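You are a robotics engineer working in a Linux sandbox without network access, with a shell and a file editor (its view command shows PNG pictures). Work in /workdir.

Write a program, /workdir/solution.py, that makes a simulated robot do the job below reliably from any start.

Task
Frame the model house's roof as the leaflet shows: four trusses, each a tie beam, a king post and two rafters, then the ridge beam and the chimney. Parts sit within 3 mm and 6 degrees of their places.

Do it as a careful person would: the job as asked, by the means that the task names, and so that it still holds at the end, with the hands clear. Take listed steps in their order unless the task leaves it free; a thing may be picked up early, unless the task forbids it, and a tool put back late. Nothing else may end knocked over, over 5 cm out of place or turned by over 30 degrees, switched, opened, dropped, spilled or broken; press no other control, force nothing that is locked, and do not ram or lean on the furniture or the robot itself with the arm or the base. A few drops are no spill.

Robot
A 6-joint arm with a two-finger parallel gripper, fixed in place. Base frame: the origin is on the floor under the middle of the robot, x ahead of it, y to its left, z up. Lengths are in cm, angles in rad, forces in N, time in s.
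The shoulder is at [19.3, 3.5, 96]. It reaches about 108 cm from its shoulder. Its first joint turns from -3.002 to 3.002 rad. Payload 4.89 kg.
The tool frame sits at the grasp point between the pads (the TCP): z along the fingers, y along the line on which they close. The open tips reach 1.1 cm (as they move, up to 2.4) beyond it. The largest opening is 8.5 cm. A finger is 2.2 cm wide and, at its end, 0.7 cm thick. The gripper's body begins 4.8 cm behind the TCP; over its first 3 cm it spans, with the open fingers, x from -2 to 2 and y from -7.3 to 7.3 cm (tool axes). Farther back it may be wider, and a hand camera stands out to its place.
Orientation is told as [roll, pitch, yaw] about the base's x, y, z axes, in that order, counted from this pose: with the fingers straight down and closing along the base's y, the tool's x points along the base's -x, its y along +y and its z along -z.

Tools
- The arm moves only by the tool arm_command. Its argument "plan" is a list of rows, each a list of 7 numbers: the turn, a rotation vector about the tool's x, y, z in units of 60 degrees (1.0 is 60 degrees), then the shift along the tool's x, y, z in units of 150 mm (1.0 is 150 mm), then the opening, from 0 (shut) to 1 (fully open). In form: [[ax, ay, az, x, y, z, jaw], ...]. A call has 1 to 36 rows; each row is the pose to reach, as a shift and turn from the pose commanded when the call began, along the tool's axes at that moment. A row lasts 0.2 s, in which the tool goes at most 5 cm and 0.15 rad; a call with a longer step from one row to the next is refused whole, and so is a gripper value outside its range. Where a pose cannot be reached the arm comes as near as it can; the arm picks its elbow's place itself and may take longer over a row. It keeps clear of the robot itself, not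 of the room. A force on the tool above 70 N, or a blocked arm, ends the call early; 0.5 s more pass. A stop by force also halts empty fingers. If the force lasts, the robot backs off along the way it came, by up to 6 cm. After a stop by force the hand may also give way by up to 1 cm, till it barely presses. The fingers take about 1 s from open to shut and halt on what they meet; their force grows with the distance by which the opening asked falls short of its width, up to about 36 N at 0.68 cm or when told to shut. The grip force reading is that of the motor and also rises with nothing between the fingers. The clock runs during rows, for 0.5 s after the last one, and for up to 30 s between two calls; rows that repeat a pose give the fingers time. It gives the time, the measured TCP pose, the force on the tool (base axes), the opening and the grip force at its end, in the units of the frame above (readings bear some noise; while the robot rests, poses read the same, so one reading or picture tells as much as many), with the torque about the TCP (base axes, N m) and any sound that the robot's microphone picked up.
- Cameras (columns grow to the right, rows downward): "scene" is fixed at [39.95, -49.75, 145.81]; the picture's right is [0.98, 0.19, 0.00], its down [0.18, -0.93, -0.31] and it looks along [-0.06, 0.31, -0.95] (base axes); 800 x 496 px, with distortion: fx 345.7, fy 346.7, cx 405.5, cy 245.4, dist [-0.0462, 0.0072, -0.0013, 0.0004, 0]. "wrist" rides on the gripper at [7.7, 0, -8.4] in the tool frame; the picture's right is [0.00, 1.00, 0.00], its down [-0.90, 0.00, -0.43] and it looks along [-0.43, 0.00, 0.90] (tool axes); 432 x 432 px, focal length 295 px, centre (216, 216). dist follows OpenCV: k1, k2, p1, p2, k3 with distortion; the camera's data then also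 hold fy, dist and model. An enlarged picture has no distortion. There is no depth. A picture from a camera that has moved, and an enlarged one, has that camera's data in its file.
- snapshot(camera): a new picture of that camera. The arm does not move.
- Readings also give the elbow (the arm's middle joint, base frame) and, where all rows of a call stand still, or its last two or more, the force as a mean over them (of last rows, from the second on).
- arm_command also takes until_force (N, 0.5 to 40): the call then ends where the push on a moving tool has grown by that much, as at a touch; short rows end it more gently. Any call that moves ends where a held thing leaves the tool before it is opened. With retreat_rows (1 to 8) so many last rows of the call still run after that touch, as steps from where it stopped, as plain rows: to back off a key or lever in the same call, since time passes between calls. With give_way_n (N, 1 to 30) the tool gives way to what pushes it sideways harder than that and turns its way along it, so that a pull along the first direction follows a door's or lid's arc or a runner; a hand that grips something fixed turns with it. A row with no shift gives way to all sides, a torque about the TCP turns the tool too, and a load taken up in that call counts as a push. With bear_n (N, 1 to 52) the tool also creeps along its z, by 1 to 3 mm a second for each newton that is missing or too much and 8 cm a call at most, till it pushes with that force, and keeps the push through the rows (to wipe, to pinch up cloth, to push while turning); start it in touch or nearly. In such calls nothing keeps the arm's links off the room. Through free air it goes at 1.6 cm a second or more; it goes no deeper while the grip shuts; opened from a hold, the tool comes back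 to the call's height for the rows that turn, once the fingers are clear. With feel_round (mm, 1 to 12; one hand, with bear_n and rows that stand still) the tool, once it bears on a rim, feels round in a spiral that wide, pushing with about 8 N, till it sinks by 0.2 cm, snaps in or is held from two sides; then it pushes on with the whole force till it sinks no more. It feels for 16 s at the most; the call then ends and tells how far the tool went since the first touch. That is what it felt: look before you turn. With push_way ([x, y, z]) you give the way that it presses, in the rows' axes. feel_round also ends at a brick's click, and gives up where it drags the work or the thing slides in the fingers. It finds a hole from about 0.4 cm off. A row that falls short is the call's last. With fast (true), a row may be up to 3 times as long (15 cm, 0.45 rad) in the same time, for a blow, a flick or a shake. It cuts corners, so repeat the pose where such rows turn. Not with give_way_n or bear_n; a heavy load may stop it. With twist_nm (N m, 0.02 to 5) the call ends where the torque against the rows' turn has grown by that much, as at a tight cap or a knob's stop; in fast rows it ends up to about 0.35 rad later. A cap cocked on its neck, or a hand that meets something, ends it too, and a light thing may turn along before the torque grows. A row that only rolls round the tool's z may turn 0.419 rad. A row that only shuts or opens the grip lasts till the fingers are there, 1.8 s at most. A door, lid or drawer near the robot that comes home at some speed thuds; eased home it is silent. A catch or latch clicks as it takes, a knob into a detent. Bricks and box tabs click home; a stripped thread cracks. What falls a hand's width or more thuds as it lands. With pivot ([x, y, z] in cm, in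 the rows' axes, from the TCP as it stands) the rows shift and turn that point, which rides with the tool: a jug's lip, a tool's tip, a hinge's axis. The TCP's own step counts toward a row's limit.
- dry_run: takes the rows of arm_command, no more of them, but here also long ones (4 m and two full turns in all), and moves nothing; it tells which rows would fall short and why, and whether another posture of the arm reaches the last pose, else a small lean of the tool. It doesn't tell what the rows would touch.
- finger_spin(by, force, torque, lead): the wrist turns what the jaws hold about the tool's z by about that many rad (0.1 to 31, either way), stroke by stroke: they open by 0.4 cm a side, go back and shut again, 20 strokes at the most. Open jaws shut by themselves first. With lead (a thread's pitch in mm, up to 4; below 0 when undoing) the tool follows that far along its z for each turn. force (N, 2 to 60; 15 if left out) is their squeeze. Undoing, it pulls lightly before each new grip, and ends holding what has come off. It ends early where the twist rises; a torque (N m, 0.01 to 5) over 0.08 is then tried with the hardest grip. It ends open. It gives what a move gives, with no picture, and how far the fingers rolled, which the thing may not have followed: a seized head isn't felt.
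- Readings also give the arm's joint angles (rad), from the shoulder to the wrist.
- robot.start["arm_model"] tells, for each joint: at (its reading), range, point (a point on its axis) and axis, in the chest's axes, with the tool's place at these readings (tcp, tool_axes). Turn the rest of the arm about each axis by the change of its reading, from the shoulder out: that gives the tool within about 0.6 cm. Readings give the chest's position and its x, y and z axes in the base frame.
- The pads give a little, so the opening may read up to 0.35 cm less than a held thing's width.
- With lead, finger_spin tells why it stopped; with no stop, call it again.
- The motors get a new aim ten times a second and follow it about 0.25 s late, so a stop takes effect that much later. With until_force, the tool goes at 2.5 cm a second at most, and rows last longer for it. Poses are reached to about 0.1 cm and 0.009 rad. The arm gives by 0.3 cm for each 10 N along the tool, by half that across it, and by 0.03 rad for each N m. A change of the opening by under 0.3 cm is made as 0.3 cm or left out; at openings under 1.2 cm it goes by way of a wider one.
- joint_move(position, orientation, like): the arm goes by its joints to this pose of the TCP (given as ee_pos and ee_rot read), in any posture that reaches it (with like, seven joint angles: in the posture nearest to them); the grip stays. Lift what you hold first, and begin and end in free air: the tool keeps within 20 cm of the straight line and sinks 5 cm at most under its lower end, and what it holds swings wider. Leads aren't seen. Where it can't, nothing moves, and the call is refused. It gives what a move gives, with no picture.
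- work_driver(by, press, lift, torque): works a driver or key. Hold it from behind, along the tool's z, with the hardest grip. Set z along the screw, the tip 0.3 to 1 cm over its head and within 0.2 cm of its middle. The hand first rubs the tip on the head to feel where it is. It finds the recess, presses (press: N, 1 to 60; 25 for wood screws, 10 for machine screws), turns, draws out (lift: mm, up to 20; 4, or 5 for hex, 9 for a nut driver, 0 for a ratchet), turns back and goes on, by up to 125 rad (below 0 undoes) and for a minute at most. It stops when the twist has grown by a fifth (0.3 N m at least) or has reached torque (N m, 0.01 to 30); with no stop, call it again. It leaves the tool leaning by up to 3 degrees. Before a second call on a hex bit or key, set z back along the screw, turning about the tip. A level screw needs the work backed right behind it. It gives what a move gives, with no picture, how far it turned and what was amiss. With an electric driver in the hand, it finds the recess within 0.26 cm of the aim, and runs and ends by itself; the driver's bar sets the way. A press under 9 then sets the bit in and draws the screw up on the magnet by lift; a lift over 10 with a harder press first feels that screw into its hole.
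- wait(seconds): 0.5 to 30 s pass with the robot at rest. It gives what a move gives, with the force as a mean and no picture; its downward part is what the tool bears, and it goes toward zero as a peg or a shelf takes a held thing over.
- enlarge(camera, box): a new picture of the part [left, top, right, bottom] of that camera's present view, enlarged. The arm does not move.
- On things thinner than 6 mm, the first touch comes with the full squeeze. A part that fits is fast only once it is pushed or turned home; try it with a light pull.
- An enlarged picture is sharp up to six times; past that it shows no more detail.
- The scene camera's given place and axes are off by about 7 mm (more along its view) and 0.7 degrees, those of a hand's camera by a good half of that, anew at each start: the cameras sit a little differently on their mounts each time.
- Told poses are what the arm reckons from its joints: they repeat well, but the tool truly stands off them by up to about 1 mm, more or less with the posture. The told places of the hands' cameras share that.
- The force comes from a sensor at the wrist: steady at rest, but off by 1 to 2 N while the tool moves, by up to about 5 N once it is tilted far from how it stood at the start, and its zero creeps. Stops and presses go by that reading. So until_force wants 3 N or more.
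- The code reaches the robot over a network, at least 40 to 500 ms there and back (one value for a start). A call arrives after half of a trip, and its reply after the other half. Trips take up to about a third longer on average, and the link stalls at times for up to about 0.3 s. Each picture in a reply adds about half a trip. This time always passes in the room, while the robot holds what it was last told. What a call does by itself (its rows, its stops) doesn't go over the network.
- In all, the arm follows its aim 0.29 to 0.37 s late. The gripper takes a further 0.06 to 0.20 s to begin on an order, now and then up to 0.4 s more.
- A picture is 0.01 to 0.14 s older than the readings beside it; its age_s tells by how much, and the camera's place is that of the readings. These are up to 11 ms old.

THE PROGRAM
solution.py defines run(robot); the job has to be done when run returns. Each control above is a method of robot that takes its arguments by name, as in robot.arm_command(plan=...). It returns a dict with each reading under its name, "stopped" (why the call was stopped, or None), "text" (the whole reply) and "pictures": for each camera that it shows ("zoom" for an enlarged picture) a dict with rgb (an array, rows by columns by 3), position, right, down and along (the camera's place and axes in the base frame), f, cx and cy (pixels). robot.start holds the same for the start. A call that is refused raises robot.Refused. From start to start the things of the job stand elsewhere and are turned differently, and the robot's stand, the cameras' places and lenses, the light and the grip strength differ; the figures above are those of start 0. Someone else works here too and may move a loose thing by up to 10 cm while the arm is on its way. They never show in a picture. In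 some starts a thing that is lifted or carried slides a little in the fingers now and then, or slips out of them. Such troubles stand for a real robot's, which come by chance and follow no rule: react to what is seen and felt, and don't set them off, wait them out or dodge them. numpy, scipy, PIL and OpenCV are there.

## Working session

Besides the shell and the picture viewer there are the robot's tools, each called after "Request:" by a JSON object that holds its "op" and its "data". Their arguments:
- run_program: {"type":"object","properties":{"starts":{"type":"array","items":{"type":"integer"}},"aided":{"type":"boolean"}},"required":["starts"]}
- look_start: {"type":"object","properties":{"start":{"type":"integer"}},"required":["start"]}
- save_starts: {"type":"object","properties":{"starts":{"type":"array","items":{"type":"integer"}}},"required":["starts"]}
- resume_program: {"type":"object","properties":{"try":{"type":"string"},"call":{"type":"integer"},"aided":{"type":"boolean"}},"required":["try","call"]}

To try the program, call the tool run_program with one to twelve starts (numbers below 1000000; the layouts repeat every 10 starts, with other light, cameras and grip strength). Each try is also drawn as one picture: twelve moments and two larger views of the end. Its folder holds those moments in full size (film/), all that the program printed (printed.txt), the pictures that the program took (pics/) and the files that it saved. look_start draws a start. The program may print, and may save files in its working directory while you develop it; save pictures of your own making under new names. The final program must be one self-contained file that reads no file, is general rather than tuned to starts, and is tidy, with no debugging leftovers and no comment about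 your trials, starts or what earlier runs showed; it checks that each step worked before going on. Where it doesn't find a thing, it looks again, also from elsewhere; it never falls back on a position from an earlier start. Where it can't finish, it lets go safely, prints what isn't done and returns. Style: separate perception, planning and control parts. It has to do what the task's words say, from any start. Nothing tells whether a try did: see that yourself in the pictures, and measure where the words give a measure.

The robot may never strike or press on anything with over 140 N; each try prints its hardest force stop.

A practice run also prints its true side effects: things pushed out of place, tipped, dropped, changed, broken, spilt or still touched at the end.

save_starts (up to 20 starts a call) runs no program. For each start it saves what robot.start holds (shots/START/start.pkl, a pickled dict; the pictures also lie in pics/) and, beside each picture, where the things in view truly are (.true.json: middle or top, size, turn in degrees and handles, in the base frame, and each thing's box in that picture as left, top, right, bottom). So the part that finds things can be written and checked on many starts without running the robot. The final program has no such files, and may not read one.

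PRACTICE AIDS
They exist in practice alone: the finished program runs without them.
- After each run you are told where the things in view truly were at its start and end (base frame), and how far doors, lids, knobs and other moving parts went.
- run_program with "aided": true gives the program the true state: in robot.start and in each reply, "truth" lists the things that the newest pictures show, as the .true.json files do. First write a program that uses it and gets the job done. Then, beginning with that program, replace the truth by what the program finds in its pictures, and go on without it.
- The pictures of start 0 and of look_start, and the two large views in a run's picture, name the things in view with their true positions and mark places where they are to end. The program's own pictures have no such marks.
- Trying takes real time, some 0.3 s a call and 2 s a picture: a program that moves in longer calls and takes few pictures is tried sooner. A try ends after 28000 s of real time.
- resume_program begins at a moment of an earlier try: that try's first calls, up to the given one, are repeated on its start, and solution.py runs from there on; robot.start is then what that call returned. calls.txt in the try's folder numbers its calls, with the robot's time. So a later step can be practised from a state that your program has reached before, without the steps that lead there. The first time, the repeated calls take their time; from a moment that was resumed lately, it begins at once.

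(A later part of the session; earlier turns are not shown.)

```bash
cd /workdir && cat src/30_fit.py src/32_find.py
```

```text
# ======================================================================================================
# Perception: pictures, and laying a drawing over them
# ======================================================================================================

BRIGHTNESS_AND_HUES = np.array([[1 / 3, 1 / 3, 1 / 3], [1, -1, 0], [0.5, 0.5, -1]], np.float32).T
POSTURE_ERROR, BY_PAINT = 0.05, 0.5
FLAT = np.array([1.0, 1.0, 0.001, 0.0001, 0.0001, 0.3])
FREE = np.array([1.0, 1.0, 0.7, 0.25, 0.25, 0.3])


def camera_pose(picture):
    axes = np.column_stack([picture["right"], picture["down"], picture["along"]])
    return pose(Rotation.from_matrix(axes).as_matrix(), picture["position"])


class Lens:
    """What all pictures of the hand camera share: its seat on the tool and the colour that it gives the table."""

    def __init__(self, picture, tool):
        self.told, self.error = inv(tool) @ camera_pose(picture), np.eye(4)
        self.f, self.size = picture["f"], picture["rgb"].shape[1]
        self.table_colour = None

    @property
    def seat(self):
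        return self.told @ self.error

    def pixels(self, points):
        """Where points, given in the tool frame, show in the whole picture or come nearest to it."""
        seen = apply(inv(self.seat), points)
        return np.clip(seen[:, :2] / np.maximum(seen[:, 2:], 1) * self.f + self.size / 2, 0, self.size)


class View:
    """One picture. offset is how far the hand truly stood off its told place."""

    def __init__(self, picture, lens, gap):
        self.lens, self.told, self.offset = lens, camera_pose(picture), np.zeros(3)
        self.rgb, self.f = picture["rgb"], picture["f"]
        self.centre = np.array([picture["cx"], picture["cy"]]) - 0.5
        self.size = np.array(self.rgb.shape[1::-1])
        self.tool, self.gap = self.told @ inv(lens.told), gap
        self.riders = [Body("hand", self.tool, hand_shape(round(gap, 1)), rides=True)]
        self.tones = cv2.GaussianBlur(self.rgb.astype(np.float32), (0, 0), 0.8) @ BRIGHTNESS_AND_HUES
        self.sketches, self.painted = {}, (None, None)

    @property
    def T(self):
        return self.told @ self.lens.error

    @property
    def paints(self):
        if self.painted[0] is not self.lens.table_colour:
            self.painted = self.lens.table_colour, paint_shares(self.rgb, self.lens.table_colour)
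        return self.painted[1]

    def place(self, body):
        """Where the hand, at this picture's posture, would have to reckon the body to be."""
        return body.T if body.rides else shift(-self.offset) @ body.T

    def project(self, points):
        """Pixels and depths of points."""
        seen = apply(inv(self.T), points)
        return seen[..., :2] / np.maximum(seen[..., 2:], 0.01) * self.f + self.centre, seen[..., 2]

    def rays(self, pixels):
        """Directions through pixels, one unit deep."""
        flat = (pixels - self.centre) / self.f
        return np.concatenate([flat, np.ones_like(flat[..., :1])], -1) @ self.T[:3, :3].T

    def shows(self, points, blockers):
        """Which points lie in the picture with nothing in front of them."""
        pixels, depth = self.project(points)
        shown = (pixels > 4).all(1) & (pixels < self.size - 5).all(1) & (depth > 1)
        eye = self.T[:3, 3]
        for body in blockers if shown.any() else ():
            to_body, which = body.middle - eye, np.flatnonzero(shown)
            if len(which) and (np.linalg.norm(np.cross(unit(points[which] - eye), to_body), axis=1) < body.shape.radius).any():
                shown[which] = ~body.shape.hides(body.T, eye, points[which])
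        return shown


class Trace:
    """The edges of one body that one view should show, and where the picture has them."""

    def __init__(self, view, body, others):
        self.view, self.body, shape = view, body, body.shape
        to_eye = apply(inv(body.T), view.T[:3, 3]) - shape.edge_points
        thickness = shape.thickness[shape.edge_hull] * view.f / np.linalg.norm(to_eye, axis=1)
        grazing = np.clip(3 / thickness, 0.06, 0.3) * (shape.edge_kind != PEG)
        one, other = ((unit(to_eye) * normal).sum(1) > grazing for normal in (shape.edge_n1, shape.edge_n2))
        which = np.flatnonzero(np.where(shape.edge_kind == PEG, one != other, one | other))
        blockers = [body] + [b for b in (*view.riders, *others) if b is not body and body.kind != "pads"]
        self.which = which[view.shows(apply(body.T, shape.edge_points[which]), blockers)]
        self.outline = (one != other)[self.which]
        self.telling = self.outline | (shape.edge_kind[self.which] == RIM)

    def search(self, reach):
        """Looks across each edge, reach cm to either side, for the nearest clear step.

        From afar that is where the body's paint ends, from near by it is any step in tone.
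        """
        view, T, shape = self.view, self.view.place(self.body), self.body.shape
        self.points = apply(T, shape.edge_points[self.which])
        self.pixels, depth = view.project(self.points)
        self.scale = view.f / np.maximum(depth, 1)
        along, outward = (view.project(self.points + 0.01 * way[self.which] @ T[:3, :3].T)[0] - self.pixels
                          for way in (shape.edge_along, shape.edge_n1 + shape.edge_n2))
        self.length = np.minimum(1, 100 * np.linalg.norm(along, axis=1) / self.scale)
        along = unit(along)
        self.across = along[:, ::-1] * (1, -1)
        self.across *= np.where((self.across * outward).sum(1) < 0, -1, 1)[:, None]
        self.reach = np.clip(reach * self.scale, 2.0, 60)[:, None]
        span = np.arange(-int(self.reach.max()) - 3, int(self.reach.max()) + 4)
        line = self.pixels[:, None] + span[:, None] * self.across[:, None]

        def profile(layer, zoom=1.0):
            return sum(cv2.remap(layer, (zoom * (line + side * along[:, None])).astype(np.float32), None, cv2.INTER_LINEAR,
                                 borderMode=cv2.BORDER_REPLICATE) for side in (-1.5, 0, 1.5)) / 3

        if reach > BY_PAINT:
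            paint = profile(view.paints[LOOKS[self.body.kind][0]], 0.5)
            painted = (shape.edge_hull == 0) if self.body.kind in TWO_TONED else shape.edge_kind == CORNER
            step = 0.5 * np.maximum(paint[:, :-2] - paint[:, 2:], 0) * (self.outline & painted[self.which])[:, None]
        else:
            tones = profile(view.tones)
            step = np.linalg.norm(tones[:, 2:] - tones[:, :-2], axis=2) / (tones[:, 1:-1, 0] + 30)
        before, here, after, span = step[:, :-2], step[:, 1:-1], step[:, 2:], span[2:-2]
        merit = ((here >= before) & (here > after) & (np.abs(span) <= self.reach)) * np.minimum(here, 0.2)
        best = np.arange(len(merit)), (merit * np.exp(-(span / self.reach) ** 2)).argmax(1)
        before, here, after = before[best], here[best], after[best]
        self.miss = span[best[1]] + np.clip((before - after) / np.minimum(before - 2 * here + after, -1e-9) / 2, -0.5, 0.5)
        self.clarity = (merit[best] > 0) * here ** 4 / (here ** 4 + 0.07 ** 4)
        return self

    def tally(self):
        """For each kind of edge, how much of it the picture bears out, and how much of it there is."""
        weight = self.search(0.12).length * self.telling
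        good = weight * self.clarity / (1 + (self.miss / (1.5 * self.noise)) ** 4)
        return np.array([np.bincount(self.body.shape.edge_kind[self.which], amount, 3) for amount in (good, weight)])

    @property
    def noise(self):
        return np.hypot(0.55, 0.025 * self.scale)


def traces(bodies, views, others):
    found = [Trace(view, body, others) for view in views for body in bodies if not body.rides or body in view.riders]
    return [trace for trace in found if len(trace.which) >= 5]


def fit(spreads, views, others, reaches, axes=np.eye(3), drift=POSTURE_ERROR, lens_spread=None):
    """Moves bodies till their edges lie on those of the pictures; what they bear goes with them.

    spreads tells for each body how far off it may be: three shifts and three turns, in the given axes.
    The views' offsets are found along with them, and so is the camera's seat if it has a lens_spread.
    """
    bodies, lens = list(spreads), views[0].lens
    standing = [body for body in dict.fromkeys([*bodies, *others]) if not body.rides]
    first_view = 6 * len(bodies)
    first_lens = first_view + 3 * len(views)
    spread = np.concatenate([*spreads.values(), np.full(3 * len(views), drift),
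                             np.zeros(6) if lens_spread is None else lens_spread])
    stiffness = 1 / np.maximum(spread, 1e-6) ** 2
    moved, found = np.zeros(len(spread)), None
    moved[first_view:first_lens] = np.ravel([view.offset for view in views]) * (drift > 0)
    for reach in reaches:
        found = found or traces(bodies, views, standing)
        normal, pull = np.diag(stiffness), -stiffness * moved
        for trace in found:
            view, body = trace.search(reach).view, trace.body
            seen = apply(inv(view.T), trace.points)
            slope = np.column_stack([trace.across, -(trace.across * seen[:, :2]).sum(1) / seen[:, 2]]) * trace.scale[:, None]
            world = slope @ view.T[:3, :3].T
            J, slots = [-world * (not body.rides), -slope, -np.cross(seen, slope)], []
            for mover in (body, body.bearer) if body.bearer in spreads else (body,):
                J += [world @ axes, np.cross(trace.points - mover.middle, world) @ axes]
                slots += [6 * bodies.index(mover) + k for k in range(6)]
            J, slots = np.hstack(J), np.r_[first_view + 3 * views.index(view) + np.arange(3), first_lens + np.arange(6), slots]
            tolerance = np.maximum(trace.noise, trace.reach[:, 0] / (1.5 if reach > BY_PAINT else 3))
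            weight = trace.clarity * trace.length / (1 + (trace.miss / tolerance) ** 2) / (2 * trace.noise) ** 2
            normal[np.ix_(slots, slots)] += J.T @ (J * weight[:, None])
            pull[slots] += J.T @ (weight * trace.miss)
        change = np.linalg.solve(normal, pull)
        moved += change
        for body, step in zip(bodies, change[:first_view].reshape(-1, 6)):
            motion = shift(body.middle + axes @ step[:3]) @ turn(axes @ step[3:]) @ shift(-body.middle)
            for carried in [body] + [b for b in standing if b.bearer is body]:
                carried.T = motion @ carried.T
        for view, step in zip(views, change[first_view:first_lens].reshape(-1, 3)):
            view.offset = view.offset + step
        if lens_spread is not None:
            lens.error = lens.error @ shift(change[-6:-3]) @ turn(change[-3:])
        if reach > 0.25:
            found = None


def tally(bodies, views, others):
    """For each kind of edge, how much of it the views bear out, and how much of it they should show."""
    return sum((trace.tally() for trace in traces(bodies, views, others)), np.zeros((2, 3)))


def agreement(body, views, others):
    """The share of a body's outline that the pictures bear out, and the share of it that they could."""
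    good, total = tally([body], views, others).sum(1)
    return good / max(total, 1e-9), total / (0.25 * (body.shape.edge_kind != PEG).sum())


# ======================================================================================================
# Perception: finding things by their colour
# ======================================================================================================

# Logarithms of red over green, green over blue and brightness, each against the table's; and their spreads.
PAINTS = {"grey": ((0.0, 0.0, -0.1), (0.04, 0.05, 0.22)), "white": ((0.04, 0.09, 0.6), (0.04, 0.06, 0.2)),
          "pale": ((0.13, 0.29, 0.5), (0.035, 0.07, 0.35)), "tan": ((0.26, 0.36, 0.1), (0.04, 0.07, 0.35)),
          "red": ((0.51, 0.41, -0.25), (0.06, 0.07, 0.35)), "brick": ((0.58, 0.22, -0.6), (0.08, 0.05, 0.35)),
          "dark": ((0.3, 0.25, -0.85), (0.08, 0.08, 0.25)), "black": ((0.0, 0.05, -0.9), (0.08, 0.08, 0.3))}
# For each kind: its own paint, the paints of what may be in front of it, and the fineness of the search in cm.
LOOKS = {"house": ("pale", (), 1.0), "leaflet": ("white", ("pale", "tan", "red", "brick", "dark"), 1.5),
         "chimney": ("brick", ("white",), 0.5), "post": ("dark", ("tan",), 0.4), "stand": ("tan", ("dark",), 0.5),
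         "rack": ("tan", ("red",), 0.7), "holder": ("tan", ("red",), 0.4), "tie": ("pale", (), 0.45),
         "ridge": ("white", (), 0.45), "rafter": ("red", (), 0.4), "pads": ("black", (), 0)}
TWO_TONED = ("house", "leaflet", "chimney")
ALSO_PAINTED = {"house": ("white", "tan"), "leaflet": tuple(PAINTS), "chimney": ("red", "dark", "white"),
                "post": ("brick", "red", "tan"), "stand": ("pale",), "rack": ("pale", "dark"),
                "holder": ("pale", "dark"), "tie": ("white", "tan"), "ridge": (), "rafter": ("brick", "dark", "tan"),
                "hand": tuple(PAINTS)}
LONG_AXIS = {"tie": X, "ridge": X, "post": Z, "chimney": Z, "rafter": unit((FOOT_HOLE - HEAD_HOLE, 0, -RAFTER_RISE))}
LOOKALIKES = {"tie": turn(X, np.pi / 2), "ridge": turn(X, np.pi / 2), "rafter": turn(Y, np.pi)}


def log_colours(rgb):
    red, green, blue = np.moveaxis(np.log(np.asarray(rgb, np.float32) + 4), -1, 0)
    return np.stack([red - green, green - blue, green], -1)


def table_colour(views):
    """The table is the least yellow of the broad, evenly lit stretches below the hand."""
    colours = np.vstack([log_colours(cv2.blur(view.rgb, (5, 5))[:260:4, ::4]).reshape(-1, 3) for view in views])
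    colours = colours[np.abs(colours[:, 2] - np.median(colours[:, 2])) < 0.5]
    warmth = colours[:, 0] + colours[:, 1]
    return np.median(colours[warmth < np.percentile(warmth, 25)], axis=0)


def paint_shares(rgb, table):
    """For every second pixel, how likely each paint is."""
    colours = log_colours(cv2.GaussianBlur(rgb, (0, 0), 0.8)[::2, ::2]) - table
    bare = (np.abs(colours) < (0.04, 0.05, 0.4)).all(-1)
    colours[..., 2] -= np.median(colours[bare, 2]) if bare.mean() > 0.1 else 0
    likely = np.array([(1 + (((colours - mean) / spread) ** 2).sum(-1) / 8) ** -5.5 for mean, spread in PAINTS.values()])
    return dict(zip(PAINTS, (likely / (likely.sum(0) + 1e-4)).astype(np.float32)))


def sketch(view, body):
    """The depth of a body at every second pixel of a view; infinite where it is not."""
    T = view.place(body)
    if body not in view.sketches or not np.array_equal(view.sketches[body][0], T):
        depths, back = np.full(view.size[::-1] // 2, np.inf, np.float32), inv(T)
        for k, corners in enumerate(body.shape.hulls):
            pixels, depth = view.project(apply(T, corners))
            (u0, v0), (u1, v1) = np.clip([pixels.min(0) / 2, pixels.max(0) / 2 + 1], 0, view.size // 2).astype(int)
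            if u1 > u0 and v1 > v0 and depth.max() > 1:
                rays = view.rays(2.0 * np.stack(np.meshgrid(np.arange(u0, u1), np.arange(v0, v1)), -1)) @ back[:3, :3].T
                window = depths[v0:v1, u0:u1]
                np.minimum(window, body.shape.meet(k, apply(back, view.T[:3, 3]), rays), out=window)
        view.sketches[body] = T.copy(), depths if np.isfinite(depths).any() else None
    return view.sketches[body][1]


def votes(view, kind, known):
    """Pixel by pixel: how much speaks for an unknown thing of a kind, and the depth at which known things begin."""
    paint, in_front, _ = LOOKS[kind]
    shares = view.paints
    nearest, explained = np.full_like(shares[paint], 999), np.zeros(shares[paint].shape, np.uint8)
    for body in (*known, *view.riders):
        depths = sketch(view, body) if body.kind != "pads" else None
        if depths is not None:
            nearest = np.minimum(nearest, depths)
            if paint in ALSO_PAINTED[body.kind] or paint == LOOKS[body.kind][0]:
                explained |= np.isfinite(depths)
    share = shares[paint]
    if kind == "ridge":
        width = int(2 * view.f / (view.T[2, 3] - known[0].T[2, 3])) + 2
        share = cv2.morphologyEx(share, cv2.MORPH_TOPHAT, np.ones((width, width)))
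    against = 1 - share - 0.8 * sum(shares[other] for other in in_front)
    return share * (1 - cv2.dilate(explained, np.ones((3, 3)))) - 1.3 * against, cv2.erode(nearest, np.ones((3, 3)))


class Volume:
    """A grid of cells over the table that holds the views' mean vote for an unknown thing in each."""

    def __init__(self, views, kind, known, low, high):
        self.cell, self.low = LOOKS[kind][2], np.array(low, float)
        nx, ny, nz = np.ceil((high - self.low) / self.cell).astype(int) + 1
        total, count = np.zeros((2, nz, ny, nx), np.float32)
        for view in views:
            vote, nearest = votes(view, kind, known)
            blur = max(0.3, self.cell * view.f / np.linalg.norm(view.T[2, 3] - low[2]) / 5)
            layers = np.dstack([cv2.GaussianBlur(vote, (0, 0), blur), nearest])
            lens = np.array([[view.f / 2, 0, view.centre[0] / 2], [0, view.f / 2, view.centre[1] / 2], [0, 0, 1]])
            matrix = lens @ (inv(view.T) @ pose(self.cell * np.eye(3), self.low))[:3]
            slant = (matrix[2, 0] * np.arange(nx) + matrix[2, 1] * np.arange(ny)[:, None]).astype(np.float32)
            for level in range(nz):
                plane = np.column_stack([matrix[:, :2], matrix[:, 3] + level * matrix[:, 2]])
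                warped = cv2.warpPerspective(layers, plane, (int(nx), int(ny)), flags=cv2.INTER_NEAREST | cv2.WARP_INVERSE_MAP)
                depth = slant + np.float32(plane[2, 2])
                seen = (depth > 3) & (depth < warped[..., 1] + 1.5 * self.cell)
                total[level] += warped[..., 0] * seen
                count[level] += seen
        self.values = total / (count + 0.4)

    def best(self, cells, attitudes, probes, ring, count):
        """The best poses that put a body's middle in one of the cells, turned by one of the attitudes."""
        pad = int(np.linalg.norm(ring, axis=1).max() / self.cell) + 2
        values = np.pad(self.values, ((1, 1), (pad, pad), (pad, pad)))
        values[0] = -1
        strides = np.array([1, values.shape[2], values.shape[1] * values.shape[2]])
        weights = np.r_[np.full(len(probes), 1 / len(probes)), np.full(len(ring), -0.3 / len(ring))].astype(np.float32)
        offsets = np.round(np.vstack([probes, ring]) @ attitudes.transpose(0, 2, 1) / self.cell) @ strides
        offsets, starts = offsets.T.astype(np.int32), ((cells + (pad, pad, 1)) @ strides).astype(np.int32)
        score = sum(values.take(starts[:, None] + offsets[k], mode="clip") for k in range(4)).ravel() * weights[0]
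        pairs, done = np.arange(len(score)), 4
        for keep, upto in ((150000, 14), (15000, len(weights)), (count, len(weights))):
            if len(pairs) > keep:
                kept = np.argpartition(-score, keep)[:keep]
                pairs, score = pairs[kept], score[kept]
            where, how = np.divmod(pairs, len(attitudes))
            for k in range(done, upto):
                score += weights[k] * values.take(starts[where] + offsets[k, how], mode="clip")
            done = upto
        order = np.argsort(-score)
        return score[order], attitudes[how[order]], self.low + self.cell * cells[where[order]]


@functools.lru_cache(None)
def probes_of(kind):
    """Points, counted from its middle, where a thing shows its own paint; and points around it that do not."""
    shape, cell = SHAPES[kind], LOOKS[kind][2]
    low, high = shape.corners.min(0), shape.corners.max(0)
    cloud = np.random.default_rng(0).uniform(low - 2.5 * cell, high + 2.5 * cell, (60000, 3))
    depth = shape.depth(cloud)
    inside, around = depth < -min(0.2, cell / 2), (depth > 1.3 * cell) & (depth < 2 * cell)
    x, y, z = cloud.T
    if kind == "house":
        inside &= (z < BASE_TOP) & ((np.abs(x) < WALL_X - 2.5) | (x < SOCKET_X) & (np.abs(y) > 4))
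        around = around & (z > 0) & (z < BASE_TOP) | (depth < 0) & (z > WALL_TOP - 1)
    elif kind == "leaflet":
        inside, around = (depth < 0) & (z > 1) & (z < 18), (depth > 2) & (z > 0) & (z < 1) & (x < 0)
    elif kind == "chimney":
        inside &= (z > CHIMNEY_TENON) & (z < 9)
        around &= z < 9
    elif kind not in PARTS:
        inside &= (np.hypot(x, y) > 1.5) | (kind != "holder")
        around &= (z > 0) & (z < high[2])
    return scattered(cloud[inside], 48) - shape.centre, scattered(cloud[around], 48) - shape.centre


@functools.lru_cache(None)
def attitudes_of(kind, any_way):
    """The ways in which a thing may be turned: as it was laid out, or any way at all."""
    step = min(10 * DEG, 1.5 * LOOKS[kind][2] / SHAPES[kind].radius)
    yaws = np.array([turn(Z, yaw)[:3, :3] for yaw in np.arange(0, 2 * np.pi, step)])
    if not any_way:
        return yaws[:len(yaws) // (1 if kind in ("house", "rack", "leaflet") else 2) + 1]
    axis = LONG_AXIS[kind]
    level = inv(frame(Y, axis) @ turn(Y, -np.pi / 2))
    rolls = {"rafter": np.arange(0, 360, 22.5), "post": np.arange(0, 180, 22.5), "chimney": (0, 45, 90, 135)}.get(kind, (0,))
    pitches = np.arange(0, 60 * DEG, 1.3 * step)
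    pitches = np.r_[pitches, -pitches[1:] if axis is Z else [], [] if kind == "rafter" else -np.pi / 2]
    return np.vstack([yaws @ (turn(Y, pitch) @ turn(X, roll * DEG) @ level)[:3, :3] for pitch in pitches for roll in rolls])


def guesses(views, kind, known, low, high, any_way):
    """Poses at which an unknown thing of a kind may stand, in groups of rivals, the likeliest group first."""
    shape, (probes, ring) = SHAPES[kind], probes_of(kind)
    volume = Volume(views, kind, known, low, high)
    levels = np.arange(len(volume.values))
    if not any_way and kind != "house":
        levels = np.round([(shape.centre[2] - shape.corners[:, 2].min() + RACK_PLATE * (kind == "post")) / volume.cell]).astype(int)
    size = 2 * int(min(shape.radius / 2, 1 if kind in LONG_AXIS else 9) / volume.cell) + 1
    height = 0 if any_way else int(np.round(np.median(probes[:, 2]) / volume.cell))
    levels = levels[(levels + height >= 0) & (levels + height < len(volume.values))]
    promise = np.array([cv2.blur(np.maximum(volume.values[level + height], 0), (size, size)) for level in levels])
    promise -= 0.01 * volume.cell * levels[:, None, None] * any_way
    attitudes = attitudes_of(kind, any_way)
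    first = np.argsort(-promise, axis=None)[:min((promise > 0.08).sum(), 8000000 // len(attitudes))]
    if not len(first):
        return
    z, y, x = np.unravel_index(first, promise.shape)
    scores, turns, middles = volume.best(np.column_stack([x, y, levels[z]]), attitudes, probes, ring, 4000)
    points = probes[:24] @ turns.transpose(0, 2, 1) + middles[:, None]
    left = scores > 0.2
    while left.any():
        leader = left.argmax()
        distance = np.linalg.norm(middles - middles[leader], axis=1)
        rivals, group = np.flatnonzero(left & (distance < 2.5) & (scores > 0.7 * scores[leader])), []
        while len(rivals) and len(group) < (6 if any_way else 3):
            group.append(pose(turns[rivals[0]], middles[rivals[0]]) @ shift(-shape.centre))
            taken = cKDTree(probes @ turns[rivals[0]].T + middles[rivals[0]])
            rivals = rivals[taken.query(points[rivals])[0].max(1) > 0.2 * shape.radius ** 0.5 + 2 * volume.cell]
        yield scores[leader], group
        left &= distance > 2.5
```

```bash
cd /workdir && cat src/33_beams.py src/34_scene.py
```

```text
# ======================================================================================================
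# Perception: finding a beam by its straight edges, where it lies on things of its own colour
# ======================================================================================================

LEAST_EVIDENCE = 0.18


def straight_edges(view, paint, known):
    """The long straight edges along a paint that no known thing accounts for, each as the rays through its ends."""
    grey = np.clip(170 * np.log((view.tones[..., 0] + 20) / 62), 0, 255).astype(np.uint8)
    found = cv2.createLineSegmentDetector().detect(grey)[0]
    ends = np.zeros((0, 2, 2)) if found is None else found.reshape(-1, 2, 2).astype(float)
    samples = ends[:, :1] + np.linspace(0, 1, 9)[:, None] * (ends[:, 1:] - ends[:, :1])
    drawn = np.vstack([np.zeros((1, 2))] + [trace.search(0.1).pixels for trace in traces(known, [view], known)])
    u, v = np.clip(samples / 2, 0, view.size // 2 - 1).astype(int).T
    painted = cv2.dilate(view.paints[paint], np.ones((3, 3)))[v, u].mean(0) > 0.5
    unknown = (cKDTree(drawn).query(samples)[0] < 0.008 * view.f).mean(1) < 0.75
    return unit(view.rays(ends[painted & unknown & (np.linalg.norm(ends[:, 1] - ends[:, 0], axis=1) > 0.07 * view.f)]))


def lines_in_space(views, kind, known, low, high):
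    """Lines in free space on which straight edges of several views agree, the best first.

    Each is a pose with its x axis along the line, and how far the edges reach along that.
    """
    eyes, length = [view.T[:3, 3] + view.offset for view in views], np.ptp(SHAPES[kind].corners[:, 0])
    edges = [straight_edges(view, LOOKS[kind][0], known) for view in views]
    normals, found = [unit(np.cross(rays[:, 0], rays[:, 1])) for rays in edges], [np.zeros((0, 2, 3))]
    for a, b in itertools.combinations(range(len(views)), 2):
        i, j = np.nonzero(np.abs(normals[a] @ normals[b].T) < 0.99)
        depth = (normals[b][j] @ (eyes[b] - eyes[a]))[:, None] / ((edges[a][i] * normals[b][j, None]).sum(2) + 1e-12)
        ends = eyes[a] + depth[..., None] * edges[a][i]
        found.append(ends[((ends > low) & (ends < high)).all((1, 2)) & (np.linalg.norm(ends[:, 1] - ends[:, 0], axis=1) < length)])
    ends = np.vstack(found)
    middles, along, marks = ends.mean(1), unit(ends[:, 1] - ends[:, 0]), np.arange(-length, length, 0.5)
    seen = np.zeros((len(ends), len(marks)))
    for eye, rays in zip(eyes, edges):
        normal, covered = np.cross(middles - eye, along), np.zeros(seen.shape, bool)
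        i, j = np.nonzero((np.abs(np.einsum("ik,jek->ije", normal, rays)) < 0.14).all(2))
        across = np.cross(rays[j], normal[i, None])
        places = (across * (eye - middles[i, None])).sum(2) / ((across * along[i, None]).sum(2) + 1e-12)
        np.logical_or.at(covered, i, (marks > places.min(1)[:, None]) & (marks < places.max(1)[:, None]))
        seen += covered
    support = np.maximum(seen - 1, 0).sum(1)
    while len(support) and support.max() > 12:
        best = support.argmax()
        T, reach = frame(Z, along[best], middles[best]) @ turn(Y, -np.pi / 2), marks[seen[best] > 1][[0, -1]]
        support[np.linalg.norm(apply(inv(T), ends)[..., 1:], axis=2).max(1) < 0.6] = 0
        points = apply(T, np.outer(np.linspace(*reach, 9), X))
        if np.median(np.min([body.shape.depth(apply(inv(body.T), points)) for body in known], axis=0)) > 0.3:
            yield T, reach


def beams(views, kind, known, low, high):
    """Beams that have one of the likeliest lines for an edge, and whose other edges the pictures bear out too."""
    half = SHAPES[kind].corners.max(0)

    def best(poses):
        bodies = [Body(kind, T) for T in poses]
        body = max(bodies, key=lambda body: tally([body], views, known).sum(1) @ (1, -0.4))
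        fit({body: NUDGED}, views, known, FROM_NEAR[1:], drift=0)
        return body.T

    for T, (first, last) in itertools.islice(lines_in_space(views, kind, known, low, high), 8):
        T = best(T @ shift((first + last) / 2, 0, 0) @ turn(X, roll) @ shift(0, half[1], half[2]) for roll in np.arange(0, 360, 15) * DEG)
        play = abs(half[0] - (last - first) / 2) + 1
        body = Body(kind, best(T @ shift(x, 0, 0) @ twin for x in np.arange(-play, play, 0.3) for twin in (np.eye(4), LOOKALIKES[kind])))
        fit({body: FREE}, views, known, FROM_NEAR, drift=0)
        share, size = agreement(body, views, known)
        if (share - 0.55) * size > LEAST_EVIDENCE * min(len(views), 3):
            yield body


# ======================================================================================================
# Perception: keeping track of the table
# ======================================================================================================

FROM_AFAR, FROM_NEAR = (1.4, 1.0, 0.6), (0.35, 0.25, 0.15, 0.1)
BORNE_OUT, CERTAIN = 0.52, 0.7
LEAST_CONVICTION, FAIR_CONVICTION, MOST_CONVICTION = 5.0, 10.0, 15.0
TRACKED = {"house": 0.5, "holder": 0.7}
UPRIGHT = np.array([1.0, 1.0, 1.0, 0.001, 0.001, 0.1])
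NUDGED = np.array([0.15, 0.15, 0.15, 0.03, 0.03, 0.03])
SOCKETED = np.array([0.15, 0.15, 0.02, 0.03, 0.03, 0.03])
PLAY = np.array([0.05, 0.05, 0.03, 0.008, 0.008, 0.015])
DRAGGED = np.array([0.15, 0.15, 0.02, 0.0005, 0.0005, 0.01])
GRIPPED = np.array([0.1, 0.05, 0.06, 0.005, 0.012, 0.005])
SLID = np.array([1.0, 0.05, 0.6, 0.005, 0.25, 0.005])
# How a load may have slid between the pads, each with the reaches of the search for its edges.
SLIDES = [(np.eye(4), FROM_NEAR)] + [(turn(Y, angle), (0.25, 0.25, 0.15, 0.1)) for angle in np.linspace(-0.3, 0.3, 16)] + [
    (shift(x, 0, z) @ turn(Y, angle), (0.45, 0.45) + FROM_NEAR) for angle in (0, -0.15, 0.15, -0.3, 0.3, -0.5, 0.5)
    for x, z in ((0, 0), (-0.6, 0), (0.6, 0), (0, 0.6))]
SPOT = Shape([box(-1, 1, -1, 1, 0, 1)])
LAYOUT_ORDER = ("leaflet", "chimney", "rack", "post", "stand", "holder", "tie", "ridge", "rafter")


def leeway(body):
    """How far a body that has not been disturbed may be from where it is thought to be."""
    return FLAT if body.flat else SOCKETED if body.sunk else NUDGED


def paint_agreement(body, views, others):
    """The share of a body's visible probes that show its paint, and how many views' worth of them are visible."""
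    probes = apply(body.T, probes_of(body.kind)[0] + body.shape.centre)
    paint, in_front, _ = LOOKS[body.kind]
    good = total = 0.0
    for view in views:
        shown = view.shows(probes, [b for b in (*view.riders, *others) if b is not body])
        u, v = np.round(view.project(probes[shown])[0] / 2).astype(int).T
        shares = view.paints
        good += shares[paint][v, u].sum()
        total += shown.sum() - 0.8 * sum(shares[other][v, u].sum() for other in in_front)
    return good / max(total, 1e-9), total / len(probes)


def clearance(body, others):
    """How far a body is from the nearest of the others; below zero where it reaches into one."""
    near = [b for b in others if b is not body and np.linalg.norm(b.middle - body.middle) < b.shape.radius + body.shape.radius]
    points = apply(body.T, body.shape.surface[::3])
    gaps = [(b.shape.depth(apply(inv(b.T), points)).min(), b.kind in ("stand", "holder", "house")) for b in near]
    return min([9.0] + [max(gap, -0.3) if has_sockets else gap for gap, has_sockets in gaps])


@functools.lru_cache(None)
def resting_faces(kind, slope=0.0):
    """The planes on which a thing can lie still, even on such a slope."""
    shape = SHAPES[kind]
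    weight, planes = shape.surface.mean(0), faces_of(shape.corners)[0]
    heights = -(planes[:, :3] @ weight + planes[:, 3])
    cosines = planes[:, :3] @ planes[:, :3].T
    steepest = cosines + slope * np.sqrt(np.maximum(1 - cosines ** 2, 0))
    return planes[(heights[:, None] * steepest <= heights + 1e-6).all(1)]


class Scene:
    """All that is known to stand on the table, and the load: a body whose pose is given in the tool frame."""

    def __init__(self):
        self.bodies, self.lost, self.built = [], [], {}
        self.house = self.table = self.bounds = self.ground = self.load = None

    def of_kind(self, kind):
        return [body for body in self.bodies if body.kind == kind]

    def loose_parts(self):
        return [body for body in self.bodies if body.kind in PARTS and not body.bearer]

    def strays(self):
        """The parts that have fallen onto the house or into it."""
        def on_house(part):
            shadow = apply(inv(self.house.T), np.vstack([part.corners, part.middle])) * (1, 1, 0) + BASE_TOP / 2 * Z
            return self.house.shape.depth(shadow).min() < -0.4

        return [part for part in self.loose_parts() if not part.sunk and on_house(part)]

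    def missing(self, kind):
        return COUNTS[kind] - len(self.of_kind(kind)) - (self.load is not None and self.load.kind == kind)

    def open_places(self):
        """What is left of the leaflet's first unfinished step."""
        return next(filter(None, ([place for place in step if place not in self.built] for step in STEPS)), [])

    def bears(self, place):
        return any(below is place for above in self.built for _, below in above.joints)

    def remove(self, body):
        self.bodies.remove(body)
        self.built = {place: part for place, part in self.built.items() if part is not body}

    def lose(self, body):
        """A thing is not where it was. Its old place stays barred till it is found."""
        self.remove(body)
        self.lost.append(body)

    def enter(self, part):
        """Counts a part as built in if it sits in an empty place; tells whether it does."""
        self.built = {place: body for place, body in self.built.items() if body is not part}
        part.bearer = None
        for place in itertools.chain(*STEPS):
            for T in place.poses if place.kind == part.kind and place not in self.built else ():
                seated = Body(part.kind, self.house.T @ T)
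                if np.linalg.norm(seated.middle - part.middle) < 0.3 and apart(seated.T, part.T)[1] < 5 * DEG:
                    part.T, part.bearer, self.built[place] = part.T @ inv(T) @ place.T, self.house, part
        return part.bearer is not None

    def play(self, place):
        """How far the parts that bear a place have it shifted and turned, in the house's frame."""
        if not place.joints:
            return np.eye(4)
        points = np.array([point for point, _ in place.joints])
        moved = np.array([apply(inv(self.house.T) @ self.built[below].T @ inv(below.T), point) if below else point
                          for point, below in place.joints]) - points
        middle, arms = points.mean(0), (points - points.mean(0)) * (1, 1, 0)
        yaw = np.cross(arms, moved)[:, 2].sum() / ((arms ** 2).sum() + 1e-9)
        return shift(middle + moved.mean(0) * (1, 1, 0)) @ turn(Z, yaw) @ shift(-middle)

    def merit(self, body, views, others):
        """How well the pictures, and the things around, bear a body out: 1 at best."""
        edges, _ = agreement(body, views, others)
        paint, seen = paint_agreement(body, views, others)
        if body.kind in BEAMS:
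            paint = min(paint, 1.5 * edges)
        merit = (0.6 * edges + 0.4 * paint) * min(1, 0.5 + seen)
        if body.kind not in PARTS:
            return merit
        height, gap = body.corners[:, 2].min() - self.table, clearance(body, others)
        return merit - 0.5 * max(0, -min(height, gap + 0.1) - 0.3) - 0.15 * np.clip(min(height, gap) - 0.6, 0, 2)

    def settle(self, body, views):
        """Lays a part flat where it nearly is, unless the pictures tell otherwise."""
        planes = resting_faces(body.kind)
        plane = planes[(planes[:, :3] @ body.T[2, :3]).argmin()]
        axis, height = np.cross(body.T[:3, :3] @ plane[:3], -Z), -plane[:3] @ body.shape.centre - plane[3]
        floor = self.table + RACK_PLATE * (body.kind == "post" and plane[2] < -0.99)
        if np.linalg.norm(axis) < 7 * DEG and abs(body.middle[2] - height - floor) < 0.45:
            flat = Body(body.kind, shift(*body.middle[:2], floor + height) @ turn(unit(axis), np.arcsin(np.linalg.norm(axis)))
                        @ shift(-body.middle) @ body.T)
            others = [b for b in self.bodies if b is not body]
            fit({flat: FLAT}, views, others, FROM_NEAR, drift=0)
            if agreement(flat, views, others)[0] > agreement(body, views, others)[0] - 0.06:
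                body.T, body.flat = flat.T, True
                return
        body.flat = False

    def take_up(self, part, tool, grasp):
        """Makes a part the load. The pads have squared it up between them; along them it sits as it lay."""
        error, pad = inv(tool) @ part.T @ grasp.T, np.array([0, 0, 1.5])
        kept = shift(apply(error, pad) * (1, 0, 1)) @ turn(Y, rotation_vector(error)[1]) @ shift(-pad)
        self.remove(part)
        self.load, part.T, part.rides, part.bearer, part.examined, part.views = part, kept @ inv(grasp.T), True, None, False, []

    def set_down(self, T, sunk):
        """The load stands at T, so deep in a socket or on pegs."""
        part, self.load = self.load, None
        part.T, part.rides, part.flat, part.sunk, part.examined = T, False, False, sunk, True
        part.stays.append(T)
        self.bodies.append(part)
        return part

    def drop(self, tool):
        """The load has left the fingers, and is to be looked for on the table below them."""
        self.lost.append(Body(self.load.kind, shift(*apply(tool, self.load.middle)[:2], self.table), SPOT))
        self.load = None

    def tell_apart(self, body, views, spread, axes=np.eye(3)):
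        """Turns a body the other way round, which looks much alike, if the views outweigh the earlier ones."""
        def weigh(T):
            body.T = T
            fit({body: spread}, views, self.bodies, (0.25, 0.15, 0.1), axes, drift=0)
            good, total = tally([body], views, self.bodies)
            return good[RIM] - 0.35 * total[RIM] - 0.65 * (total[CORNER] - good[CORNER]), good.sum() > BORNE_OUT * total.sum(), body.T

        (evidence, _, T), (twin_evidence, twin_fits, twin) = (
            max((weigh(way @ shift(x, 0, 0)) for x in (0, -0.25, 0.25)), key=lambda entry: entry[0])
            for way in (body.T, body.T @ LOOKALIKES[body.kind]))
        lead = body.conviction + evidence - twin_evidence
        body.T = twin if lead < 0 and twin_fits else T
        body.conviction = np.clip(abs(lead) if twin_fits else lead, LEAST_CONVICTION, MOST_CONVICTION)

    def best_of(self, kind, poses, views, spread, others):
        rivals = [Body(kind, T) for T in poses]
        for body in rivals:
            if spread is FLAT:
                body.T[2, 3] += self.table + RACK_PLATE * (kind == "post") - body.corners[:, 2].min()
            fit({body: spread}, views, others, (2.5,) * (LOOKS[kind][2] >= 1) + FROM_AFAR + FROM_NEAR, drift=0)
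        merits = [self.merit(body, views, others) for body in rivals]
        return rivals[np.argmax(merits)], max(merits)

    def candidates(self, kind, views, low, high, any_way, others, count):
        """What may be an unknown thing of a kind between two corners of the table: (body, merit), the best first."""
        top = 20 if any_way or kind == "leaflet" else SHAPES[kind].corners[:, 2].max() + 1
        groups = guesses(views, kind, others or [self.house], (*low, self.table), (*high, self.table + top), any_way)
        found = [self.best_of(kind, poses, views, FREE if any_way else FLAT, others) for _, poses in itertools.islice(groups, count)]
        if any_way and kind in BEAMS:
            found += [(body, self.merit(body, views, others))
                      for body in beams(views[:7], kind, others, (*low, self.table + 1), (*high, self.table + top))]
        return sorted(found, key=lambda pair: -pair[1])

    def detect(self, kind, views, low, high, any_way):
        """Looks for the missing things of a kind between two corners of the table, and adds those that it finds."""
        added = []
        while self.missing(kind) > 0:
            found, fresh = self.candidates(kind, views, low, high, any_way, self.bodies, self.missing(kind) + 4), []
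            for body, merit in found:
                if merit > max(BORNE_OUT, found[0][1] - 0.15) and clearance(body, fresh) > 1.0 and self.missing(kind) > 0:
                    body.flat, body.merit, body.conviction = not any_way, merit, LEAST_CONVICTION * (not any_way)
                    if any_way:
                        self.settle(body, views)
                    self.bodies.append(body)
                    fresh.append(body)
            if not fresh:
                break
            added += fresh
        for body in added:
            same = [lost for lost in self.lost if lost.kind == kind]
            if same:
                self.lost.remove(min(same, key=lambda lost: np.linalg.norm(lost.middle - body.middle)))
        return added

    def move(self, body, T):
        motion = T @ inv(body.T)
        for carried in [body] + [b for b in self.bodies if b.bearer is body]:
            carried.T = motion @ carried.T

    def confirm(self, body, views):
        """Refits a body to fresh views, from farther off if need be; tells whether they bear it out."""
        others, found = [b for b in self.bodies if b is not body], []
        for spread, reaches in ((leeway(body), FROM_NEAR), (FLAT if body.flat else FREE, FROM_AFAR + FROM_NEAR)):
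            trial = Body(body.kind, body.T)
            fit({trial: spread}, views, others, reaches, drift=0)
            found.append((self.merit(trial, views, others), trial.T))
            if found[0][0] > CERTAIN:
                break
        body.merit, T = max(found, key=lambda pair: pair[0])
        if body.merit > BORNE_OUT:
            self.move(body, T)
        return body.merit > BORNE_OUT

    def relocate(self, body, views, radius):
        """Searches afresh around a body, and moves it to any pose that the views bear out better."""
        others, middle = [b for b in self.bodies if b is not body and b.bearer is not body], body.middle[:2]
        for rival, merit in self.candidates(body.kind, views, middle - radius, middle + radius, body.kind in PARTS, others, 3):
            if merit > max(body.merit + 0.03, BORNE_OUT) and np.abs(rival.middle - body.middle).max() < radius - body.shape.radius / 2:
                self.move(body, rival.T)
                body.merit, body.conviction = merit, 0.0

    def examine(self, body, views):
        """Refits a body to close views from several sides; tells whether they bear it out."""
        body.flat = body.kind not in PARTS
        self.confirm(body, views)
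        if body.merit < CERTAIN:
            self.relocate(body, views, body.shape.radius + (10 if body is self.house else 3))
        if body.merit > BORNE_OUT - 0.1 * body.flat:
            fit({body: FLAT if body.flat else FREE}, views, self.bodies, FROM_NEAR)
            body.merit = self.merit(body, views, self.bodies)
        if body.merit < BORNE_OUT:
            return False
        if body.kind in PARTS:
            self.settle(body, views)
        if body.kind in LOOKALIKES and not body.bearer:
            self.tell_apart(body, views, FLAT if body.flat else FREE)
        body.examined, body.views = True, views
        self.enter(body)
        return True

    def follow(self, body, view):
        """Refits a body to one fresh view, and to the last ones too if it has not moved since."""
        before = body.T
        if not self.confirm(body, [view]):
            return False
        distance, angle = apart(before @ shift(body.shape.centre), body.T @ shift(body.shape.centre))
        if distance > 0.5 or angle > 0.1:
            body.views, body.examined = [], False
        if body.kind in BEAMS and body.flat and not body.examined and body.merit > CERTAIN:
            self.tell_apart(body, [view], FLAT)
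        if body.views and not body.flat:
            fit({body: leeway(body)}, body.views + [view], self.bodies, FROM_NEAR[1:])
        body.views = body.views[-2:] + [view]
        return True

    def review(self, views):
        """Follows up the loose things that fresh views do not show where they were."""
        for body in [b for b in self.bodies if not b.bearer and b is not self.house]:
            paint, seen = paint_agreement(body, views, self.bodies)
            if seen > 0.7 and paint < 0.4 and not self.confirm(body, views):
                self.lose(body)

    def take_stock(self, views):
        """Refits all loose things to views of the whole table, and looks for those that are missing."""
        for body in [b for b in self.bodies if not b.bearer and b is not self.house]:
            body.examined, body.views = False, []
            if not self.confirm(body, views) and paint_agreement(body, views, self.bodies)[1] > 0.7:
                self.lose(body)
        for kind in LAYOUT_ORDER:
            self.detect(kind, views, *self.bounds, kind in PARTS)

    def track(self, support, views):
        """Refits a support, and each part built into it within its play.

        Tells the share of the outlines, or of the pegs and holes if that is less, that the views bear out.
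        """
        parts = dict(self.built) if support is self.house else {}
        spreads, start, found = {support: DRAGGED, **{part: PLAY for part in parts.values()}}, support.T, []
        for aside in (np.zeros(3), *rings(0, 0, [(0.3, 0)], 4)):
            support.T = start @ shift(aside)
            for place, part in parts.items():
                part.T = support.T @ place.T
            for view in views:
                view.offset = np.zeros(3)
            fit(spreads, views, self.bodies, FROM_NEAR)
            good, total = tally(spreads, views, self.bodies)
            share = min((good.sum() + 10) / (total.sum() + 10), (good[1:].sum() + 5) / (total[1:].sum() + 5))
            found.append((share - 0.03 * aside.any(), [body.T for body in spreads], [view.offset for view in views]))
            if share > TRACKED[support.kind] + 0.15:
                break
        share, poses, offsets = max(found, key=lambda entry: entry[0])
        for body, T in zip(spreads, poses):
            body.T = T
        for view, offset in zip(views, offsets):
            view.offset = offset
        return share

    def track_load(self, view):
        """Refits the load, which may have slid between the pads; tells whether the picture bears it out.

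        Where little of the load shows, it is taken to sit as it did.
        """
        load, rider, axes, found = self.load, view.riders[-1], view.tool[:3, :3], []
        pad, size = shift(0, 0, 1.5), 0.25 * (load.shape.edge_kind != PEG).sum()
        for number, (slide, reaches) in enumerate(SLIDES):
            rider.T = view.tool @ pad @ slide @ inv(pad) @ load.T
            fit({rider: SLID if number else GRIPPED}, [view], self.bodies, reaches, axes)
            good, total = tally([rider], [view], self.bodies).sum(1) / size
            distance, angle = apart(view.tool @ pad, rider.T @ inv(load.T) @ pad)
            bonus = 0.06 * (number == 0)
            found.append((good - 0.6 * total + bonus / 2 - 0.1 * angle - 0.03 * distance, (good + bonus) / (total + 0.06), rider.T))
            if number == 0 and found[0][1] > 0.9:
                break
        _, load.merit, rider.T = max(found, key=lambda entry: entry[0])
        if rider.kind in LOOKALIKES and not load.examined:
            self.tell_apart(rider, [view], GRIPPED, axes)
        load.T, load.conviction, load.examined = inv(view.tool) @ rider.T, rider.conviction, True
        return load.merit > 0.4

    def find_house(self, views, height):
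        """Looks for the house on a table that lies somewhere below the given height; tells whether it is there."""
        views[0].lens.table_colour = table_colour(views)
        ground = np.vstack([view.T[:3, 3] + ray * (height - 30 - view.T[2, 3]) / ray[2] for view in views
                            for ray in view.rays(view.size * np.array([(0, 0), (1, 0), (0, 0.7), (1, 0.7)]))])
        groups = guesses(views, "house", [], (*ground.min(0)[:2], height - 45), (*ground.max(0)[:2], height - 12), False)
        found = [self.best_of("house", poses, views, 2 * UPRIGHT, []) for _, poses in itertools.islice(groups, 5)]
        house, merit = max(found, key=lambda pair: pair[1], default=(None, 0))
        if merit > 0.6:
            self.house, self.bodies, self.table = house, [house], house.T[2, 3]
        return merit > 0.6

    def calibrate(self, views):
        """Finds the camera's true seat from the fingertips, which ride with it, and from the house, which does not.

        Tells whether the views then agree on the house.
        """
        lens, house = views[0].lens, self.house
        wide = [view for view in views if view.f < 1.01 * lens.f]
        lens.table_colour = table_colour(sorted(wide, key=lambda view: np.linalg.norm(view.T[:3, 3] - house.middle))[:6])
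        pads = {Body("pads", view.tool, pads_shape(view.gap), rides=True): np.zeros(6) for view in wide[1::3]}
        for body, view in zip(pads, wide[1::3]):
            view.riders.append(body)
        fit(pads, wide[1::3], [], (1.5, 1.2, 1.0, 0.6, 0.3, 0.2, 0.1, 0.1), lens_spread=np.repeat((0.6, 0.0), 3))
        house.T = self.best_of("house", [house.T, house.T @ shift(-1.75, 0, 0) @ turn(Z, np.pi) @ shift(1.75, 0, 0),
                                         house.T @ turn(Z, np.pi)], views, UPRIGHT, [])[0].T
        fit({house: UPRIGHT, **pads}, views, [], (0.45, 0.45, 0.35, 0.3, 0.2, 0.15, 0.1, 0.1, 0.1),
            lens_spread=np.repeat((0.3, 0.01), 3))
        self.table = house.T[2, 3]
        eyes = np.array([view.T[:2, 3] for view in views] + [house.middle[:2]])
        self.bounds = np.minimum(eyes.min(0) - 16, house.middle[:2] - 50), np.maximum(eyes.max(0) + 16, house.middle[:2] + 50)
        return self.merit(house, views, []) > 0.6

    def detect_layout(self, views):
        """Finds what is missing of the things as they are laid out; the table is known to reach as far as they do."""
        for kind in LAYOUT_ORDER:
            for body in self.detect(kind, views, *self.bounds, kind == "rafter"):
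                body.sunk = POST_TENON * (kind == "post")
        self.ground = ConvexHull(np.vstack([body.corners[:, :2] for body in self.bodies if body.kind != "leaflet"]))
```

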